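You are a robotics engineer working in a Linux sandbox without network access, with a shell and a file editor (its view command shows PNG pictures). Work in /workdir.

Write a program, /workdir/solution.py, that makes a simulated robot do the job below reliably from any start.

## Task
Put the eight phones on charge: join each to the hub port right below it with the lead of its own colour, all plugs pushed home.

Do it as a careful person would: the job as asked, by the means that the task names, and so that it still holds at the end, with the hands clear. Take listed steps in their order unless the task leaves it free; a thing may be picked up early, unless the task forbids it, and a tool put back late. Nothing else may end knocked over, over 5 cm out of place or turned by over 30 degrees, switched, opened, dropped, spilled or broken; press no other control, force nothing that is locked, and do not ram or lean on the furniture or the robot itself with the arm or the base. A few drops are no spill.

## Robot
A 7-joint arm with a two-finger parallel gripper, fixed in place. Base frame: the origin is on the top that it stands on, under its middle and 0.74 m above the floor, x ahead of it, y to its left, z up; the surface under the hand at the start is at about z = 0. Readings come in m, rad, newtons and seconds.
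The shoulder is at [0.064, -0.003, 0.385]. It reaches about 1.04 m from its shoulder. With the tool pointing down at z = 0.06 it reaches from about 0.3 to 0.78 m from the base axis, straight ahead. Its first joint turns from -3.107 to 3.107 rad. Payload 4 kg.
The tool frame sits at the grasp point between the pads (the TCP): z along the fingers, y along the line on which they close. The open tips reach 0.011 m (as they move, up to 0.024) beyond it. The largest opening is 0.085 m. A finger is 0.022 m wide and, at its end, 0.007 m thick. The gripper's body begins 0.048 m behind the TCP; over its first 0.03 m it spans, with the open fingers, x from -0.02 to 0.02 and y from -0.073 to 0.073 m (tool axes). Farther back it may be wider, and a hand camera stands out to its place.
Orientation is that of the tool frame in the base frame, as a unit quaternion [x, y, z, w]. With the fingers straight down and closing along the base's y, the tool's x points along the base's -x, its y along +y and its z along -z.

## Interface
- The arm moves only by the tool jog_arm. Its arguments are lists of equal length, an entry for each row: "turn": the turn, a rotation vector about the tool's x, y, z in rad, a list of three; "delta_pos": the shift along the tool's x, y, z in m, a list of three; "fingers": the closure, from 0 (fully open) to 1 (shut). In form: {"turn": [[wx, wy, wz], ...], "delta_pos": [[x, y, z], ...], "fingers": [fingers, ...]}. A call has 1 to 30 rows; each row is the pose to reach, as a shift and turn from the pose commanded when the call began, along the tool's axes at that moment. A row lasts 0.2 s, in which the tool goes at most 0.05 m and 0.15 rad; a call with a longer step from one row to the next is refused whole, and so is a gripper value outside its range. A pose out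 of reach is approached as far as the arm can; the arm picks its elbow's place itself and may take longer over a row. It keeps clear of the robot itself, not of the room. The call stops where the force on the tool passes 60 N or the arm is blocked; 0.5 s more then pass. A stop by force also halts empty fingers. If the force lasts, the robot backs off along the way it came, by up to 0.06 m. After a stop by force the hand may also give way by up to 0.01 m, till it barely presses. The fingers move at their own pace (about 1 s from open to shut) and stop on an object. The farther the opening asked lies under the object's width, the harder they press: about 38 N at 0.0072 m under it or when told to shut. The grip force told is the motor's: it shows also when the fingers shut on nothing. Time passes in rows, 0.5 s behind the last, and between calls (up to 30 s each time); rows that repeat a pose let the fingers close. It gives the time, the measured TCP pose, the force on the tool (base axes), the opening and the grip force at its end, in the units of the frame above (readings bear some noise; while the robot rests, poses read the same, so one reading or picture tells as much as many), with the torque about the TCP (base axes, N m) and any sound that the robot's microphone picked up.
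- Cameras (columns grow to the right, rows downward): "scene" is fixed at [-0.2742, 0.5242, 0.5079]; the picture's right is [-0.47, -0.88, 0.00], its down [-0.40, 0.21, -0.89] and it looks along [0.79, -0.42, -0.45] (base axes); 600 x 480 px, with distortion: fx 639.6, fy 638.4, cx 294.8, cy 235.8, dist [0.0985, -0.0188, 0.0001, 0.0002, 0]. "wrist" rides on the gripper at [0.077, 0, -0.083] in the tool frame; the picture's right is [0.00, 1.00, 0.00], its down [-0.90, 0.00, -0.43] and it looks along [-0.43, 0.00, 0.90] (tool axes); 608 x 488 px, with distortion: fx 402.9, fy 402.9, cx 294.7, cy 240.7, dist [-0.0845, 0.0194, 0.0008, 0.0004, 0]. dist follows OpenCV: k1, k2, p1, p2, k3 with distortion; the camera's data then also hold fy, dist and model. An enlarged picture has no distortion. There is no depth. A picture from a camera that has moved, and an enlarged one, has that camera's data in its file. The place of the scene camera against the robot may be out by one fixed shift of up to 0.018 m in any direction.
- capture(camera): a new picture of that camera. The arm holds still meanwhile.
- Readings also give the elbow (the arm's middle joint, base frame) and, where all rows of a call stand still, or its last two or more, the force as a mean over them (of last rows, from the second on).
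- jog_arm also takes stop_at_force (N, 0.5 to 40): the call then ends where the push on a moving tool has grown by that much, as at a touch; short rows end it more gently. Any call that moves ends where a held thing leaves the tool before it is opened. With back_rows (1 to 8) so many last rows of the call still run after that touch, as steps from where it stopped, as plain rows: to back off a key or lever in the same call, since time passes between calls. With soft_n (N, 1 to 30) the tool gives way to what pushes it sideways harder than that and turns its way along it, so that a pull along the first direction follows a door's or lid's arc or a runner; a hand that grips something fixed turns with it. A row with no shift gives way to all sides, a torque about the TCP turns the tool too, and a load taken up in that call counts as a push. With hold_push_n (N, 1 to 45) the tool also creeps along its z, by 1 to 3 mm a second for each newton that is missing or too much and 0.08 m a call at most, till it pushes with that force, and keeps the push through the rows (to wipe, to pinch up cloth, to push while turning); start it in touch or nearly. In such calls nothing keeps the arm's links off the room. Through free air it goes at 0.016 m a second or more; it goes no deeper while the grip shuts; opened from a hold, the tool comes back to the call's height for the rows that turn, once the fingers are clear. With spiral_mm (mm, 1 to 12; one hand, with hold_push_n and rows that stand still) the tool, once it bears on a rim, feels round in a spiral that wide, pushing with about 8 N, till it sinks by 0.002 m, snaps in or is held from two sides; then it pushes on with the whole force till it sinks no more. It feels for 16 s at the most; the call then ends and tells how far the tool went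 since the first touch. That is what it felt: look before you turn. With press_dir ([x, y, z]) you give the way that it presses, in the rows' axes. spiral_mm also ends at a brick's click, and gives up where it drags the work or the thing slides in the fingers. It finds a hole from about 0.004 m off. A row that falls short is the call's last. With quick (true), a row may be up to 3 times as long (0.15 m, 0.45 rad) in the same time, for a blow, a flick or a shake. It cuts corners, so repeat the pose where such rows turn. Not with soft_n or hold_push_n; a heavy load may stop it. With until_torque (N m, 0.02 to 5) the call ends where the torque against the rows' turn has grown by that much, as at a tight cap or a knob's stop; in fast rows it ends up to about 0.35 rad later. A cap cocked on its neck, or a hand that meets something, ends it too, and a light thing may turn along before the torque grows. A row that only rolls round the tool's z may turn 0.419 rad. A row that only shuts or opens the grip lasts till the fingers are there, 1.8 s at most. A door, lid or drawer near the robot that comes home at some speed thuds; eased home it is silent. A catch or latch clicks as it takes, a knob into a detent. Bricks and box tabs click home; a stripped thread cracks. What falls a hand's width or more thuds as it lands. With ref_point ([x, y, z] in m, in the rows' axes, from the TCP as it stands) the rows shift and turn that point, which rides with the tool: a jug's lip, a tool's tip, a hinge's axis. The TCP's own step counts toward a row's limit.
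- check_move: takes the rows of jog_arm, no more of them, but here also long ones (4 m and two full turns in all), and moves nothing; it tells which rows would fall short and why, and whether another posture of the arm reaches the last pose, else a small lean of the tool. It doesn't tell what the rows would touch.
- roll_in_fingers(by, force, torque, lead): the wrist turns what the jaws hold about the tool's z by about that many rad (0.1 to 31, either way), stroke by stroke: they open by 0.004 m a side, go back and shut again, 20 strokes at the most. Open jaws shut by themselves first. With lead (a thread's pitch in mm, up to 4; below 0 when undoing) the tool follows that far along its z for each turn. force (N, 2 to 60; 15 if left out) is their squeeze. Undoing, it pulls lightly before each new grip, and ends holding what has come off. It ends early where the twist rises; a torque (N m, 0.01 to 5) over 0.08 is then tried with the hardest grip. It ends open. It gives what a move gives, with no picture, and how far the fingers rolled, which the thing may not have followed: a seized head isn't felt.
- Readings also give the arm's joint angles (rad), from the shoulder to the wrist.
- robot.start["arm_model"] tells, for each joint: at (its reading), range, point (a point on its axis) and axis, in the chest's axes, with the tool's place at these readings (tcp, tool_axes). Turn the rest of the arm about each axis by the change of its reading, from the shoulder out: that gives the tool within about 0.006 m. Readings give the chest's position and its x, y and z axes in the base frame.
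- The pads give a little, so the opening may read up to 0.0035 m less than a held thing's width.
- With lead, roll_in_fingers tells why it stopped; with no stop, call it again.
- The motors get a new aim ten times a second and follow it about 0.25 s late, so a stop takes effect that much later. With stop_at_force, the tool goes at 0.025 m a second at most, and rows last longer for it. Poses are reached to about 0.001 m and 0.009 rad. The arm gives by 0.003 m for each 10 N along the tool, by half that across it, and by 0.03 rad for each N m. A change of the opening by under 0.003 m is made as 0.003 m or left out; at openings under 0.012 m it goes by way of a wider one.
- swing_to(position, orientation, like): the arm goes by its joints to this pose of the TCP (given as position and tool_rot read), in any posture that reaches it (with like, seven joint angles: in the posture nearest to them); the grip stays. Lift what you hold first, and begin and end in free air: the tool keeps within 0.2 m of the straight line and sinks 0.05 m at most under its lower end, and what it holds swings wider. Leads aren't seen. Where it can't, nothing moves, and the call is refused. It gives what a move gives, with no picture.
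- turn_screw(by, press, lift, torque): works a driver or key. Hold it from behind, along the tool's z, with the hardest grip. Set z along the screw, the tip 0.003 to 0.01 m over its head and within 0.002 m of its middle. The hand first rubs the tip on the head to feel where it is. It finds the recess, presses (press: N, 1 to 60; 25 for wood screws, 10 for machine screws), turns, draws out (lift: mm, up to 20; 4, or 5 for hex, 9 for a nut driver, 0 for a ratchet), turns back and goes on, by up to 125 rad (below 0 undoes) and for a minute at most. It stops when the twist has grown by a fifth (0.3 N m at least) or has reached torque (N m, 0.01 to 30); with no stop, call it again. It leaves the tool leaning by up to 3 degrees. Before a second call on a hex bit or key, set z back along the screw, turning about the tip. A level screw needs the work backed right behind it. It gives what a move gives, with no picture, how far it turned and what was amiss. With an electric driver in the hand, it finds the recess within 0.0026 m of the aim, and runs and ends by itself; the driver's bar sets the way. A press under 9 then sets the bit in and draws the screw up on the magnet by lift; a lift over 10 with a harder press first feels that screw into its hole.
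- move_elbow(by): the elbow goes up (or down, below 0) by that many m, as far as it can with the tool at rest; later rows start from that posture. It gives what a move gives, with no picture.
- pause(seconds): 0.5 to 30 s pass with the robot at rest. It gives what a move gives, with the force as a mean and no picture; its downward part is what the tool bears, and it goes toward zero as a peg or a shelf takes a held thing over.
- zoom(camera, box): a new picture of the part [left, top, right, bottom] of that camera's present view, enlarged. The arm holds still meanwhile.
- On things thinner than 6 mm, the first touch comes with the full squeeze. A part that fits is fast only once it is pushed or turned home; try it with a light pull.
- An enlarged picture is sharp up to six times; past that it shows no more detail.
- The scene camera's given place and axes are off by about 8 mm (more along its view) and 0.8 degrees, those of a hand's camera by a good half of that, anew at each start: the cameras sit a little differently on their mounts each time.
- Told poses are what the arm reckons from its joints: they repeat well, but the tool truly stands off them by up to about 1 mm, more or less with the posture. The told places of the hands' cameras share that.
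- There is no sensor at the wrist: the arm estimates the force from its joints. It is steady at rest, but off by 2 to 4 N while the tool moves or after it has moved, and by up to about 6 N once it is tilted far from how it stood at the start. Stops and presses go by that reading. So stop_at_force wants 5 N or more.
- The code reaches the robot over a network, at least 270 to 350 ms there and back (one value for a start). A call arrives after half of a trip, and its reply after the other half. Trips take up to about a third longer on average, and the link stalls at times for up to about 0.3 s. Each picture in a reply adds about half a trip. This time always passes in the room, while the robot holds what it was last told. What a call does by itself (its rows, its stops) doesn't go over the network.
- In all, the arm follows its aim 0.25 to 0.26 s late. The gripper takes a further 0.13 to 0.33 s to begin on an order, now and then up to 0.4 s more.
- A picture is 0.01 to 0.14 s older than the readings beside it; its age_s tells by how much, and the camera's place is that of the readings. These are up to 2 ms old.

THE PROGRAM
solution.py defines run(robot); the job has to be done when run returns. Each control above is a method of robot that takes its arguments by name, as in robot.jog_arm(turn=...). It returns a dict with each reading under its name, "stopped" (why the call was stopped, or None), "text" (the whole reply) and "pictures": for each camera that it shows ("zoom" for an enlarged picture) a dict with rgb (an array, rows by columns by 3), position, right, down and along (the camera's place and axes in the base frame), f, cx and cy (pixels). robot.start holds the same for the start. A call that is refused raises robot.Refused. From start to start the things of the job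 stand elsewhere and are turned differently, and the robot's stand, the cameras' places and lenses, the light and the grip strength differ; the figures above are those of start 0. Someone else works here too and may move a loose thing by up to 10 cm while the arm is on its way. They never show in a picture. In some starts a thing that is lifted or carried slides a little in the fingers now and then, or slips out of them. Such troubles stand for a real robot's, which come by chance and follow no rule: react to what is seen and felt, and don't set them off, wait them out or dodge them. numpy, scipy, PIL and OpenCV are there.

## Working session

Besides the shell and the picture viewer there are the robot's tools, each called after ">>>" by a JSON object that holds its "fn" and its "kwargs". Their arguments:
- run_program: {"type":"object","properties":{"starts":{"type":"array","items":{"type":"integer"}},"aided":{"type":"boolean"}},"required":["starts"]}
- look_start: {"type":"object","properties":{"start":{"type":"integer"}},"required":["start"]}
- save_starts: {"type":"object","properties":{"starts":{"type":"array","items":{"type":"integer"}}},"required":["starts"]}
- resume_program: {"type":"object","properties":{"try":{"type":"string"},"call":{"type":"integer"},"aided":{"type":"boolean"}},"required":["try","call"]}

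Start 0 reads:
clock: 0.0
position: [0.3048, 0.4499, 0.2683]
tool_rot: [0.001, 1.0, 0.0, 0.0]
force: [0.0, 0.0, 0.0]
moment: [0.0, 0.0, 0.0]
gripper_width: 0.0853
gripper_force: 0.0
joint angles: [0.988, 0.609, -0.136, 1.477, 0.089, 1.061, 1.997]
elbow: [0.197, 0.1971, 0.7311]
chest position: [-0.0001, 0.0, 0.3847]
chest axes: [[1.0, -0.0004, 0.0], [0.0004, 1.0, 0.0], [0.0, 0.0, 1.0]]
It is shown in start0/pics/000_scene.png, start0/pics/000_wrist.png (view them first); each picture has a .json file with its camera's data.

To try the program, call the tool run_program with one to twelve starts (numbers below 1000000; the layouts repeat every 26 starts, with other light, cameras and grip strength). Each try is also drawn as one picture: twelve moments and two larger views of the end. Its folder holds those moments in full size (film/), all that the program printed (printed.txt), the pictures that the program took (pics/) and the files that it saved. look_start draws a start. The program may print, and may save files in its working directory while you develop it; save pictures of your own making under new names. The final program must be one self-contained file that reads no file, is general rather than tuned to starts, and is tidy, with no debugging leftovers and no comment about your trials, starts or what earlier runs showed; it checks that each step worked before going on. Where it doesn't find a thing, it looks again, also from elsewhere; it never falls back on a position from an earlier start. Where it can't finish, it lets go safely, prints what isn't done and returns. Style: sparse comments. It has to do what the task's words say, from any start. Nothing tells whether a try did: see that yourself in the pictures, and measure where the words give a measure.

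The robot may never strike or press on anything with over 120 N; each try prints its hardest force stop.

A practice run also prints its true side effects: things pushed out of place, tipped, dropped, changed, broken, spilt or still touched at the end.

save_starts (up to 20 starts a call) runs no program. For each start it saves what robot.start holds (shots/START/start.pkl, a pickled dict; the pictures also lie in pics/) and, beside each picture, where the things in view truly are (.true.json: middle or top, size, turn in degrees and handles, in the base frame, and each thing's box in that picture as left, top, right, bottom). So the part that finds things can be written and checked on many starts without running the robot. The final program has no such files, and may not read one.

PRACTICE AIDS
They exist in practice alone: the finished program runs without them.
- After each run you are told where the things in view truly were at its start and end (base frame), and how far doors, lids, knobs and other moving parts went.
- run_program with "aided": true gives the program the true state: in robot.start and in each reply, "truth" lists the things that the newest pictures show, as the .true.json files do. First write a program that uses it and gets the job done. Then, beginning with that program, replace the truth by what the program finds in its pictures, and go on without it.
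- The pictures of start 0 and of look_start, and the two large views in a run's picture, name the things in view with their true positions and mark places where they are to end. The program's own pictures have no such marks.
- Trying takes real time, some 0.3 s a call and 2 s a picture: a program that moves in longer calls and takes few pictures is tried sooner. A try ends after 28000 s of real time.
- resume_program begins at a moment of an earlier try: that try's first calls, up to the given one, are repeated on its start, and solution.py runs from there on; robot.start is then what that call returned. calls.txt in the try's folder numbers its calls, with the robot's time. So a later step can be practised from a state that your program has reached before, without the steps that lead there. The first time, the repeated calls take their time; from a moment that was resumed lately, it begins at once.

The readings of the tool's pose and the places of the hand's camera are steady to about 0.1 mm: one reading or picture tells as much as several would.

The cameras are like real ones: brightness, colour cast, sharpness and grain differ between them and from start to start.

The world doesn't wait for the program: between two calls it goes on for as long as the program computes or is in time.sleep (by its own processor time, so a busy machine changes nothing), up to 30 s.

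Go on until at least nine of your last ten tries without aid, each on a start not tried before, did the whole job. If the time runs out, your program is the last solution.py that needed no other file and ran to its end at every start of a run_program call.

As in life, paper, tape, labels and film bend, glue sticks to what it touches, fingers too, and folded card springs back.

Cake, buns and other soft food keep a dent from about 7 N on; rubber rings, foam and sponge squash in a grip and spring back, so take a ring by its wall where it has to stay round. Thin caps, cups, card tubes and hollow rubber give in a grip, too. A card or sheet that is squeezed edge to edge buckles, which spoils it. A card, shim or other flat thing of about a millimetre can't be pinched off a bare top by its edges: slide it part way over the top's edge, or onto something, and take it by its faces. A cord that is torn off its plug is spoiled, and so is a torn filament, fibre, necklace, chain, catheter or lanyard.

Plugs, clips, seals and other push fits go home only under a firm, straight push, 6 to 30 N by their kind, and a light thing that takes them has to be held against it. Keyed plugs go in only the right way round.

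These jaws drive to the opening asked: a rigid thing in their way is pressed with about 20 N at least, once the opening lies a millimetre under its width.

```bash
cd /workdir; ls -laR . | head -50; cat start0/pics/*.json; nproc; free -g; python3 -c "import cv2, scipy, numpy; print(cv2.__version__, scipy.__version__, numpy.__version__)"; pip list 2>/dev/null
```

```text
.:
total 16
drwxr-xr-x  4 agent agent 4096 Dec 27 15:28 .
drwxr-xr-x 22 root  root  4096 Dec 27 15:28 ..
drwxr-xr-x  2 agent agent 4096 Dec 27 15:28 pics
drwxr-xr-x  3 agent agent 4096 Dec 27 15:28 start0

./pics:
total 8
drwxr-xr-x 2 agent agent 4096 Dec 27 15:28 .
drwxr-xr-x 4 agent agent 4096 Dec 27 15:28 ..

./start0:
total 12
drwxr-xr-x 3 agent agent 4096 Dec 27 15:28 .
drwxr-xr-x 4 agent agent 4096 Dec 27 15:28 ..
drwxr-xr-x 2 agent agent 4096 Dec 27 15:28 pics

./start0/pics:
total 932
drwxr-xr-x 2 agent agent   4096 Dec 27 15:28 .
drwxr-xr-x 3 agent agent   4096 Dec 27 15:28 ..
-rw-r--r-- 1 agent agent    276 Jan  1  1970 000_scene.json
-rw-r--r-- 1 agent agent 452519 Jan  1  1970 000_scene.png
-rw-r--r-- 1 agent agent    274 Jan  1  1970 000_wrist.json
-rw-r--r-- 1 agent agent 480726 Jan  1  1970 000_wrist.png
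{"position": [-0.2742, 0.5242, 0.5079], "right": [-0.4727, -0.8812, 0.0], "down": [-0.397, 0.213, -0.8928], "along": [0.7867, -0.4221, -0.4505], "f": 639.6, "cx": 294.8, "cy": 235.8, "fy": 638.4, "dist": [0.0985, -0.0188, 0.0001, 0.0002, 0], "model": "radial", "age_s": 0.031}{"position": [0.2269, 0.4505, 0.3515], "right": [0.0014, 1.0, -0.0007], "down": [0.9029, -0.001, 0.4297], "along": [0.4297, -0.0013, -0.9029], "f": 402.9, "cx": 294.7, "cy": 240.7, "fy": 402.9, "dist": [-0.0845, 0.0194, 0.0008, 0.0004, 0], "model": "radial", "age_s": 0.038}2
               total        used        free      shared  buff/cache   available
Mem:               3           0           3           0           0           3
Swap:              0           0           0
4.12.0 1.16.1 2.3.5
```

View /workdir/start0/pics/000_scene.png

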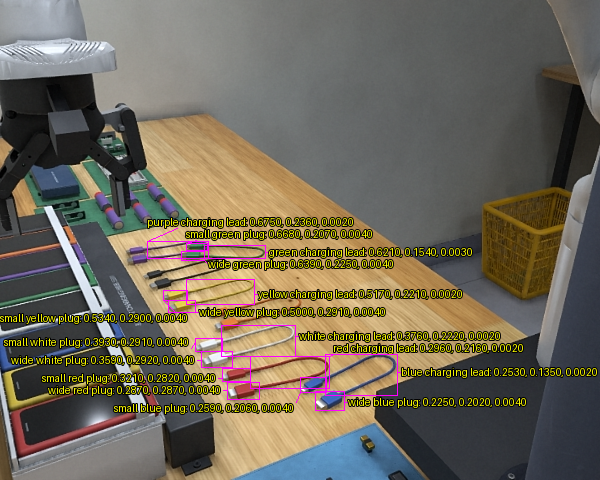

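View /workdir/start0/pics/000_wrist.png

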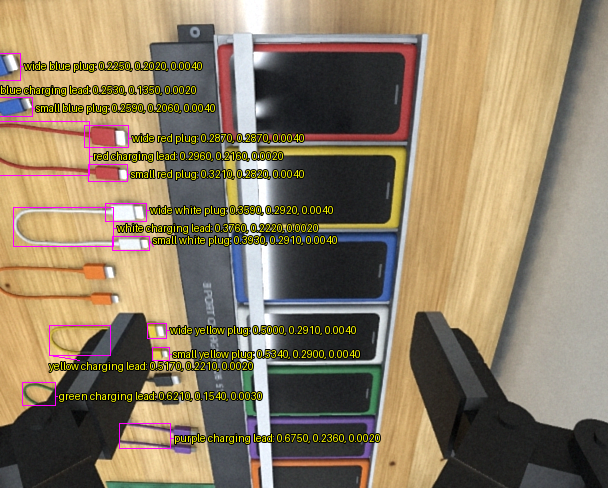

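>>> {"fn": "save_starts", "kwargs": {"starts": [0,1,2,3,4,5,6,7,8,9,10,11,12,13,14,15,16,17,18,19]}}

```text
shots/0: start.pkl, pics/000_scene.true.json, pics/000_wrist.true.json
shots/1: start.pkl, pics/000_scene.true.json, pics/000_wrist.true.json
shots/2: start.pkl, pics/000_scene.true.json, pics/000_wrist.true.json
shots/3: start.pkl, pics/000_scene.true.json, pics/000_wrist.true.json
shots/4: start.pkl, pics/000_scene.true.json, pics/000_wrist.true.json
shots/5: start.pkl, pics/000_scene.true.json, pics/000_wrist.true.json
shots/6: start.pkl, pics/000_scene.true.json, pics/000_wrist.true.json
shots/7: start.pkl, pics/000_scene.true.json, pics/000_wrist.true.json
shots/8: start.pkl, pics/000_scene.true.json, pics/000_wrist.true.json
shots/9: start.pkl, pics/000_scene.true.json, pics/000_wrist.true.json
shots/10: start.pkl, pics/000_scene.true.json, pics/000_wrist.true.json
shots/11: start.pkl, pics/000_scene.true.json, pics/000_wrist.true.json
shots/12: start.pkl, pics/000_scene.true.json, pics/000_wrist.true.json
shots/13: start.pkl, pics/000_scene.true.json, pics/000_wrist.true.json
shots/14: start.pkl, pics/000_scene.true.json, pics/000_wrist.true.json
shots/15: start.pkl, pics/000_scene.true.json, pics/000_wrist.true.json
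shots/16: start.pkl, pics/000_scene.true.json, pics/000_wrist.true.json
shots/17: start.pkl, pics/000_scene.true.json, pics/000_wrist.true.json
shots/18: start.pkl, pics/000_scene.true.json, pics/000_wrist.true.json
shots/19: start.pkl, pics/000_scene.true.json, pics/000_wrist.true.json
```

>>> {"fn": "look_start", "kwargs": {"start": 1}}

```text
clock: 0.0
position: [0.2015, 0.3671, 0.3577]
tool_rot: [0.001, 1.0, -0.001, 0.0]
force: [0.0, 0.0, 0.0]
moment: [0.0, 0.0, 0.0]
gripper_width: 0.0851
gripper_force: 0.1
joint angles: [1.134, 0.257, -0.084, 1.724, 0.023, 1.164, 1.916]
elbow: [0.1099, 0.094, 0.7921]
chest position: [-0.0001, 0.0001, 0.3849]
chest axes: [[1.0, -0.0004, 0.0], [0.0004, 1.0, 0.0], [0.0, 0.0, 1.0]]
pictures: runs/002_start1/pics/000_scene.png, runs/002_start1/pics/000_wrist.png
```

```bash
cd /workdir; ls -R shots/0 runs; cat shots/0/pics/000_scene.true.json; echo; cat shots/0/pics/000_wrist.true.json; python3 -c "
import pickle
s=pickle.load(open('shots/0/start.pkl','rb'))
for k,v in s.items():
    if k=='pictures':
        for c,p in v.items():
            print(c,{kk:(vv if kk!='rgb' else vv.shape) for kk,vv in p.items()})
    else: print(k,repr(v))
"
```

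```text
runs:
002_start1

runs/002_start1:
pics

runs/002_start1/pics:
000_scene.json
000_scene.png
000_wrist.json
000_wrist.png

shots/0:
pics
start.pkl

shots/0/pics:
000_scene.json
000_scene.png
000_scene.true.json
000_wrist.json
000_wrist.png
000_wrist.true.json
{"time_s": 0.0, "things": [{"name": "red charging lead", "centre": [0.296, 0.216, 0.002], "corners": [[0.302, 0.174, 0.002], [0.319, 0.267, 0.004], [0.285, 0.27, 0.004], [0.28, 0.174, 0.002]], "top_z": 0.004, "box": [250, 356, 329, 388]}, {"name": "wide red plug", "centre": [0.287, 0.287, 0.004], "size": [0.016, 0.008, 0.038], "yaw": -6.0, "tilt": 90, "foot_top_z": [0.0, 0.008], "box": [227, 382, 259, 399]}, {"name": "small red plug", "centre": [0.321, 0.282, 0.004], "size": [0.012, 0.007, 0.036], "yaw": -6.0, "tilt": 90, "foot_top_z": [0.0, 0.007], "box": [222, 368, 250, 381]}, {"name": "yellow charging lead", "centre": [0.517, 0.221, 0.002], "corners": [[0.505, 0.177, 0.002], [0.53, 0.178, 0.002], [0.534, 0.275, 0.004], [0.5, 0.274, 0.004]], "top_z": 0.004, "box": [186, 279, 254, 304]}, {"name": "wide yellow plug", "centre": [0.5, 0.291, 0.004], "size": [0.016, 0.008, 0.038], "yaw": 0.0, "tilt": 90, "foot_top_z": [0.0, 0.008], "box": [168, 300, 195, 312]}, {"name": "small yellow plug", "centre": [0.534, 0.29, 0.004], "size": [0.012, 0.007, 0.036], "yaw": 0.0, "tilt": 90, "foot_top_z": [0.0, 0.007], "box": [163, 290, 187, 300]}, {"name": "blue charging lead", "centre": [0.253, 0.135, 0.002], "corners": [[0.249, 0.091, 0.002], [0.27, 0.096, 0.002], [0.261, 0.19, 0.004], [0.228, 0.185, 0.004]], "top_z": 0.004, "box": [325, 354, 397, 395]}, {"name": "wide blue plug", "centre": [0.225, 0.202, 0.004], "size": [0.016, 0.008, 0.038], "yaw": 9.0, "tilt": 90, "foot_top_z": [0.0, 0.008], "box": [315, 391, 344, 410]},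 {"name": "small blue plug", "centre": [0.259, 0.206, 0.004], "size": [0.012, 0.007, 0.036], "yaw": 9.0, "tilt": 90, "foot_top_z": [0.0, 0.007], "box": [300, 377, 326, 392]}, {"name": "white charging lead", "centre": [0.376, 0.222, 0.002], "corners": [[0.364, 0.179, 0.002], [0.388, 0.179, 0.002], [0.393, 0.275, 0.004], [0.359, 0.275, 0.004]], "top_z": 0.004, "box": [221, 325, 295, 356]}, {"name": "wide white plug", "centre": [0.359, 0.292, 0.004], "size": [0.016, 0.008, 0.038], "yaw": 0.0, "tilt": 90, "foot_top_z": [0.0, 0.008], "box": [201, 351, 232, 367]}, {"name": "small white plug", "centre": [0.393, 0.291, 0.004], "size": [0.012, 0.007, 0.036], "yaw": 0.0, "tilt": 90, "foot_top_z": [0.0, 0.007], "box": [195, 338, 222, 351]}, {"name": "green charging lead", "centre": [0.621, 0.154, 0.003], "corners": [[0.61, 0.11, 0.002], [0.661, 0.193, 0.005], [0.631, 0.21, 0.004], [0.59, 0.122, 0.002]], "top_z": 0.005, "box": [204, 245, 265, 258]}, {"name": "wide green plug", "centre": [0.639, 0.225, 0.004], "size": [0.016, 0.008, 0.038], "yaw": -28.0, "tilt": 90, "foot_top_z": [0.0, 0.008], "box": [181, 251, 204, 260]}, {"name": "small green plug", "centre": [0.668, 0.207, 0.004], "size": [0.012, 0.007, 0.036], "yaw": -28.0, "tilt": 87, "foot_top_z": [0.0, 0.009], "box": [186, 243, 207, 250]}, {"name": "purple charging lead", "centre": [0.675, 0.236, 0.002], "corners": [[0.681, 0.191, 0.002], [0.698, 0.287, 0.004], [0.664, 0.291, 0.004], [0.657, 0.194, 0.002]], "top_z": 0.004, "box": [147, 241, 208, 258]}]}
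{"time_s": 0.0, "things": [{"name": "red charging lead", "centre": [0.296, 0.216, 0.002], "corners": [[0.302, 0.174, 0.002], [0.319, 0.267, 0.004], [0.285, 0.27, 0.004], [0.28, 0.174, 0.002]], "top_z": 0.004, "box": [-18, 121, 89, 175]}, {"name": "wide red plug", "centre": [0.287, 0.287, 0.004], "size": [0.016, 0.008, 0.038], "yaw": -6.0, "tilt": 90, "foot_top_z": [0.0, 0.008], "box": [84, 125, 128, 147]}, {"name": "small red plug", "centre": [0.321, 0.282, 0.004], "size": [0.012, 0.007, 0.036], "yaw": -6.0, "tilt": 90, "foot_top_z": [0.0, 0.007], "box": [88, 164, 127, 181]}, {"name": "yellow charging lead", "centre": [0.517, 0.221, 0.002], "corners": [[0.505, 0.177, 0.002], [0.53, 0.178, 0.002], [0.534, 0.275, 0.004], [0.5, 0.274, 0.004]], "top_z": 0.004, "box": [49, 325, 110, 355]}, {"name": "wide yellow plug", "centre": [0.5, 0.291, 0.004], "size": [0.016, 0.008, 0.038], "yaw": 0.0, "tilt": 90, "foot_top_z": [0.0, 0.008], "box": [147, 323, 166, 338]}, {"name": "small yellow plug", "centre": [0.534, 0.29, 0.004], "size": [0.012, 0.007, 0.036], "yaw": 0.0, "tilt": 90, "foot_top_z": [0.0, 0.007], "box": [152, 347, 169, 360]}, {"name": "blue charging lead", "centre": [0.253, 0.135, 0.002], "corners": [[0.249, 0.091, 0.002], [0.27, 0.096, 0.002], [0.261, 0.19, 0.004], [0.228, 0.185, 0.004]], "top_z": 0.004, "box": [-25, 72, -4, 118]}, {"name": "wide blue plug", "centre": [0.225, 0.202, 0.004], "size": [0.016, 0.008, 0.038], "yaw": 9.0, "tilt": 90, "foot_top_z": [0.0, 0.008], "box": [-24, 53, 20, 80]}, {"name": "small blue plug", "centre": [0.259, 0.206, 0.004], "size": [0.012, 0.007, 0.036], "yaw": 9.0, "tilt": 90, "foot_top_z": [0.0, 0.007], "box": [-7, 97, 32, 116]}, {"name": "white charging lead", "centre": [0.376, 0.222, 0.002], "corners": [[0.364, 0.179, 0.002], [0.388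, 0.179, 0.002], [0.393, 0.275, 0.004], [0.359, 0.275, 0.004]], "top_z": 0.004, "box": [13, 207, 113, 246]}, {"name": "wide white plug", "centre": [0.359, 0.292, 0.004], "size": [0.016, 0.008, 0.038], "yaw": 0.0, "tilt": 90, "foot_top_z": [0.0, 0.008], "box": [105, 203, 146, 221]}, {"name": "small white plug", "centre": [0.393, 0.291, 0.004], "size": [0.012, 0.007, 0.036], "yaw": 0.0, "tilt": 90, "foot_top_z": [0.0, 0.007], "box": [112, 236, 149, 250]}, {"name": "green charging lead", "centre": [0.621, 0.154, 0.003], "corners": [[0.61, 0.11, 0.002], [0.661, 0.193, 0.005], [0.631, 0.21, 0.004], [0.59, 0.122, 0.002]], "top_z": 0.005, "box": [22, 382, 55, 405]}, {"name": "wide green plug", "centre": [0.639, 0.225, 0.004], "size": [0.016, 0.008, 0.038], "yaw": -28.0, "tilt": 90, "foot_top_z": [0.0, 0.008]}, {"name": "small green plug", "centre": [0.668, 0.207, 0.004], "size": [0.012, 0.007, 0.036], "yaw": -28.0, "tilt": 87, "foot_top_z": [0.0, 0.009]}, {"name": "purple charging lead", "centre": [0.675, 0.236, 0.002], "corners": [[0.681, 0.191, 0.002], [0.698, 0.287, 0.004], [0.664, 0.291, 0.004], [0.657, 0.194, 0.002]], "top_z": 0.004, "box": [119, 423, 170, 448]}]}stopped None
text 'clock: 0.0\nposition: [0.3048, 0.4499, 0.2683]\ntool_rot: [0.001, 1.0, 0.0, 0.0]\nforce: [0.0, 0.0, 0.0]\nmoment: [0.0, 0.0, 0.0]\ngripper_width: 0.0853\ngripper_force: 0.0\njoint angles: [0.988, 0.609, -0.136, 1.477, 0.089, 1.061, 1.997]\nelbow: [0.197, 0.1971, 0.7311]\nchest position: [-0.0001, 0.0, 0.3847]\nchest axes: [[1.0, -0.0004, 0.0], [0.0004, 1.0, 0.0], [0.0, 0.0, 1.0]]'
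clock 0.0
position [0.3048, 0.4499, 0.2683]
tool_rot [0.001, 1.0, 0.0, 0.0]
force [0.0, 0.0, 0.0]
moment [0.0, 0.0, 0.0]
gripper_width 0.0853
gripper_force 0.0
joint angles [0.988, 0.609, -0.136, 1.477, 0.089, 1.061, 1.997]
elbow [0.197, 0.1971, 0.7311]
chest position [-0.0001, 0.0, 0.3847]
chest axes [[1.0, -0.0004, 0.0], [0.0004, 1.0, 0.0], [0.0, 0.0, 1.0]]
scene {'position': array([-0.2742,  0.5242,  0.5079]), 'right': array([-0.4727, -0.8812,  0.    ]), 'down': array([-0.397 ,  0.213 , -0.8928]), 'along': array([ 0.7867, -0.4221, -0.4505]), 'f': 639.6, 'cx': 294.8, 'cy': 235.8, 'fy': 638.4, 'dist': array([ 0.0985, -0.0188,  0.0001,  0.0002,  0.    ]), 'model': 'radial', 'age_s': 0.031, 'rgb': (480, 600, 3)}
wrist {'position': array([0.2269, 0.4505, 0.3515]), 'right': array([ 1.4e-03,  1.0e+00, -7.0e-04]), 'down': array([ 0.9029, -0.001 ,  0.4297]), 'along': array([ 0.4297, -0.0013, -0.9029]), 'f': 402.9, 'cx': 294.7, 'cy': 240.7, 'fy': 402.9, 'dist': array([-0.0845,  0.0194,  0.0008,  0.0004,  0.    ]), 'model': 'radial', 'age_s': 0.038, 'rgb': (488, 608, 3)}
arm_model {'at': [0.98698, 0.60877, -0.13701, 1.4769, 0.08936, 1.06133, 1.99666], 'range': [[-3.05433, 3.05433], [-2.19911, 2.19911], [-3.05433, 3.05433], [0.03491, 2.53073], [-3.05433, 3.05433], [-2.04204, 2.04204], [-3.05433, 3.05433]], 'point': [[0.06, 0.0, -0.1283], [0.0645, -0.003, 0.0], [0.1361, 0.0939, 0.1726], [0.1968, 0.1972, 0.3457], [0.2666, 0.3657, 0.2447], [0.3048, 0.45, 0.1931], [0.3046, 0.4501, 0.0256]], 'axis': [[0.0, 0.0, 1.0], [-0.8344, 0.5512, 0.0], [-0.3152, -0.4771, -0.8204], [-0.8883, 0.4526, 0.0781], [-0.3621, -0.7947, 0.4871], [-0.91, 0.4147, 0.0001], [-0.0001, -0.0006, 1.0]], 'slides': [False, False, False, False, False, False, False], 'tcp': [0.3046, 0.4502, -0.1164], 'tool_axes': [[-1.0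, 0.0017, -0.0001], [0.0017, 1.0, 0.0006], [0.0001, 0.0006, -1.0]]}
```

View /workdir/runs/002_start1/pics/000_scene.png

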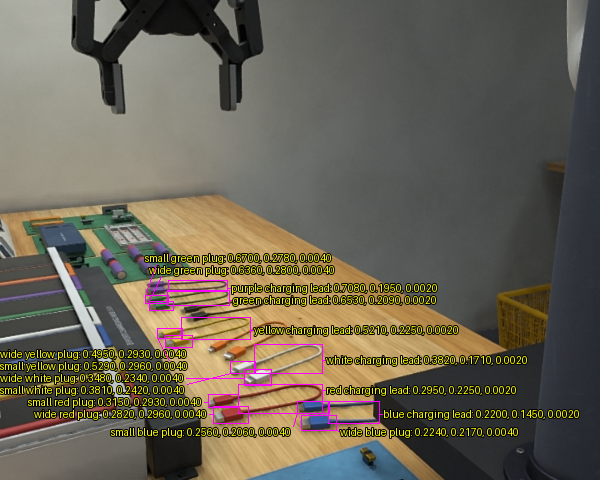

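View /workdir/runs/002_start1/pics/000_wrist.png

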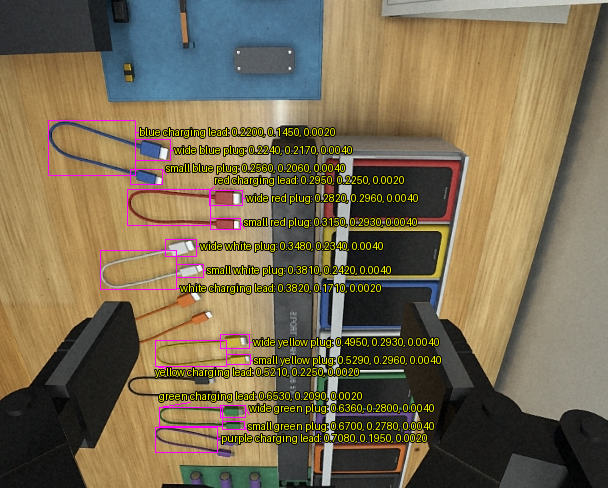

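>>> {"fn": "save_starts", "kwargs": {"starts": [20,21,22,23,24,25]}}

```text
shots/20: start.pkl, pics/000_scene.true.json, pics/000_wrist.true.json
shots/21: start.pkl, pics/000_scene.true.json, pics/000_wrist.true.json
shots/22: start.pkl, pics/000_scene.true.json, pics/000_wrist.true.json
shots/23: start.pkl, pics/000_scene.true.json, pics/000_wrist.true.json
shots/24: start.pkl, pics/000_scene.true.json, pics/000_wrist.true.json
shots/25: start.pkl, pics/000_scene.true.json, pics/000_wrist.true.json
```

```bash
cd /workdir; mkdir -p v; cat > mont.py <<'E'
import pickle, numpy as np, cv2
for cam in ['scene','wrist']:
  for part,(a,b) in enumerate([(0,9),(9,18),(18,26)]):
    ims=[]
    for i in range(a,b):
        s=pickle.load(open(f'shots/{i}/start.pkl','rb'))
        im=cv2.resize(s['pictures'][cam]['rgb'],(600,480))[:,:,::-1].copy()
        cv2.putText(im,str(i),(10,30),0,1,(0,255,255),2)
        ims.append(im)
    while len(ims)<9: ims.append(ims[0]*0)
    cv2.imwrite(f'v/m_{cam}{part}.jpg',np.vstack([np.hstack(ims[r*3:r*3+3]) for r in range(3)]))
for i in range(26):
    s=pickle.load(open(f'shots/{i}/start.pkl','rb'))
    print(i,s['position'],s['tool_rot'],s['pictures']['scene']['position'],s['pictures']['wrist']['f'],s['pictures']['wrist']['rgb'].shape, s['pictures']['wrist']['dist'],s['chest position'])
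E
python3 mont.py
```

```text
0 [0.3048, 0.4499, 0.2683] [0.001, 1.0, 0.0, 0.0] [-0.2742  0.5242  0.5079] 402.9 (488, 608, 3) [-0.0845  0.0194  0.0008  0.0004  0.    ] [-0.0001, 0.0, 0.3847]
1 [0.2015, 0.3671, 0.3577] [0.001, 1.0, -0.001, 0.0] [-0.321   0.5266  0.3767] 402.9 (488, 608, 3) [-0.0845  0.0194  0.0008  0.0004  0.    ] [-0.0001, 0.0001, 0.3849]
2 [0.3591, 0.2871, 0.3546] [0.001, 1.0, 0.0, 0.0] [1.1826 0.5065 0.3229] 402.9 (488, 608, 3) [-0.0845  0.0194  0.0008  0.0004  0.    ] [0.0001, 0.0, 0.3846]
3 [0.4491, -0.0994, 0.359] [0.001, 1.0, 0.0, 0.0] [0.4784 0.1343 1.0339] 402.9 (488, 608, 3) [-0.0845  0.0194  0.0008  0.0004  0.    ] [-0.0001, 0.0, 0.3849]
4 [0.1449, 0.398, 0.3591] [0.0, 1.0, 0.0, 0.0] [1.1884 0.4661 0.3559] 402.9 (488, 608, 3) [-0.0845  0.0194  0.0008  0.0004  0.    ] [-0.0001, -0.0, 0.3848]
5 [0.5429, -0.0174, 0.3087] [0.0, 1.0, 0.001, 0.0] [1.2209 0.4967 0.3034] 402.9 (488, 608, 3) [-0.0845  0.0194  0.0008  0.0004  0.    ] [-0.0, -0.0001, 0.3849]
6 [0.4896, 0.0298, 0.323] [0.003, 1.0, 0.001, -0.001] [0.4029 0.3489 0.9929] 402.9 (488, 608, 3) [-0.0845  0.0194  0.0008  0.0004  0.    ] [-0.0, 0.0, 0.3847]
7 [0.4834, 0.2688, 0.3284] [0.0, 1.0, 0.0, 0.0] [0.5641 0.498  0.9608] 402.9 (488, 608, 3) [-0.0845  0.0194  0.0008  0.0004  0.    ] [0.0001, 0.0001, 0.385]
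8 [0.3047, 0.3579, 0.2808] [0.0, 1.0, 0.0, 0.0] [1.1916 0.3072 0.424 ] 402.9 (488, 608, 3) [-0.0845  0.0194  0.0008  0.0004  0.    ] [0.0, 0.0, 0.3847]
9 [0.5429, 0.0327, 0.3058] [0.0, 1.0, 0.001, 0.001] [1.2562 0.0339 0.3553] 402.9 (488, 608, 3) [-0.0845  0.0194  0.0008  0.0004  0.    ] [0.0, 0.0, 0.3848]
10 [0.3695, -0.3763, 0.3471] [0.0, 1.0, 0.0, 0.0] [ 1.0153 -0.6927  0.4218] 402.9 (488, 608, 3) [-0.0845  0.0194  0.0008  0.0004  0.    ] [0.0001, 0.0001, 0.3848]
11 [0.5398, -0.0626, 0.2955] [0.0, 1.0, 0.0, 0.0] [1.2683 0.3804 0.3917] 402.9 (488, 608, 3) [-0.0845  0.0194  0.0008  0.0004  0.    ] [-0.0001, -0.0, 0.3847]
12 [0.5212, -0.1544, 0.2699] [0.0, 1.0, 0.0, 0.001] [1.3118 0.2358 0.4003] 402.9 (488, 608, 3) [-0.0845  0.0194  0.0008  0.0004  0.    ] [-0.0001, 0.0, 0.3847]
13 [0.4869, 0.2248, 0.3142] [-0.001, 1.0, 0.001, 0.0] [1.1707 0.5416 0.3151] 402.9 (488, 608, 3) [-0.0845  0.0194  0.0008  0.0004  0.    ] [0.0002, 0.0001, 0.385]
14 [0.1755, 0.4897, 0.2815] [0.001, 1.0, 0.0, 0.0] [1.2181 0.3462 0.3682] 402.9 (488, 608, 3) [-0.0845  0.0194  0.0008  0.0004  0.    ] [0.0, 0.0001, 0.3848]
15 [0.3622, 0.3135, 0.3548] [0.0, 1.0, -0.001, -0.001] [0.4635 0.0554 0.9859] 402.9 (488, 608, 3) [-0.0845  0.0194  0.0008  0.0004  0.    ] [0.0, 0.0001, 0.385]
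16 [0.4449, 0.3625, 0.3629] [0.0, 1.0, 0.001, 0.0] [0.4626 0.0243 0.9711] 402.9 (488, 608, 3) [-0.0845  0.0194  0.0008  0.0004  0.    ] [0.0001, 0.0001, 0.3848]
17 [0.4794, 0.2552, 0.3638] [0.0, 1.0, 0.0, 0.0] [1.2247 0.3416 0.4803] 402.9 (488, 608, 3) [-0.0845  0.0194  0.0008  0.0004  0.    ] [0.0, -0.0, 0.385]
18 [0.5462, 0.1789, 0.3016] [0.0, 1.0, 0.0, 0.0] [ 1.0355 -0.5719  0.5219] 402.9 (488, 608, 3) [-0.0845  0.0194  0.0008  0.0004  0.    ] [-0.0, 0.0001, 0.3848]
19 [0.147, 0.4356, 0.3154] [0.002, 1.0, 0.0, 0.0] [1.2323 0.2865 0.4629] 402.9 (488, 608, 3) [-0.0845  0.0194  0.0008  0.0004  0.    ] [-0.0001, -0.0002, 0.3848]
20 [0.2812, 0.3766, 0.2678] [0.001, 1.0, 0.0, 0.0] [0.6543 0.4427 0.9593] 402.9 (488, 608, 3) [-0.0845  0.0194  0.0008  0.0004  0.    ] [-0.0001, 0.0, 0.3847]
21 [0.2613, 0.4762, 0.2981] [0.001, 1.0, -0.001, 0.0] [1.1383 0.3323 0.5744] 402.9 (488, 608, 3) [-0.0845  0.0194  0.0008  0.0004  0.    ] [-0.0001, 0.0001, 0.3848]
22 [0.451, 0.0869, 0.3662] [-0.001, 1.0, -0.002, 0.0] [1.2599 0.2079 0.3838] 402.9 (488, 608, 3) [-0.0845  0.0194  0.0008  0.0004  0.    ] [-0.0, -0.0001, 0.3849]
23 [0.5399, -0.0669, 0.2593] [0.0, 1.0, 0.0, 0.001] [1.2043 0.5574 0.3788] 402.9 (488, 608, 3) [-0.0845  0.0194  0.0008  0.0004  0.    ] [0.0, 0.0, 0.3847]
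24 [0.4258, 0.3371, 0.3268] [0.0, 1.0, 0.001, -0.001] [0.6381 0.0966 0.9589] 402.9 (488, 608, 3) [-0.0845  0.0194  0.0008  0.0004  0.    ] [0.0001, -0.0, 0.385]
25 [0.4424, 0.3035, 0.3006] [0.0, 1.0, 0.0, 0.0] [1.2243 0.4773 0.3958] 402.9 (488, 608, 3) [-0.0845  0.0194  0.0008  0.0004  0.    ] [0.0001, -0.0001, 0.3849]
```

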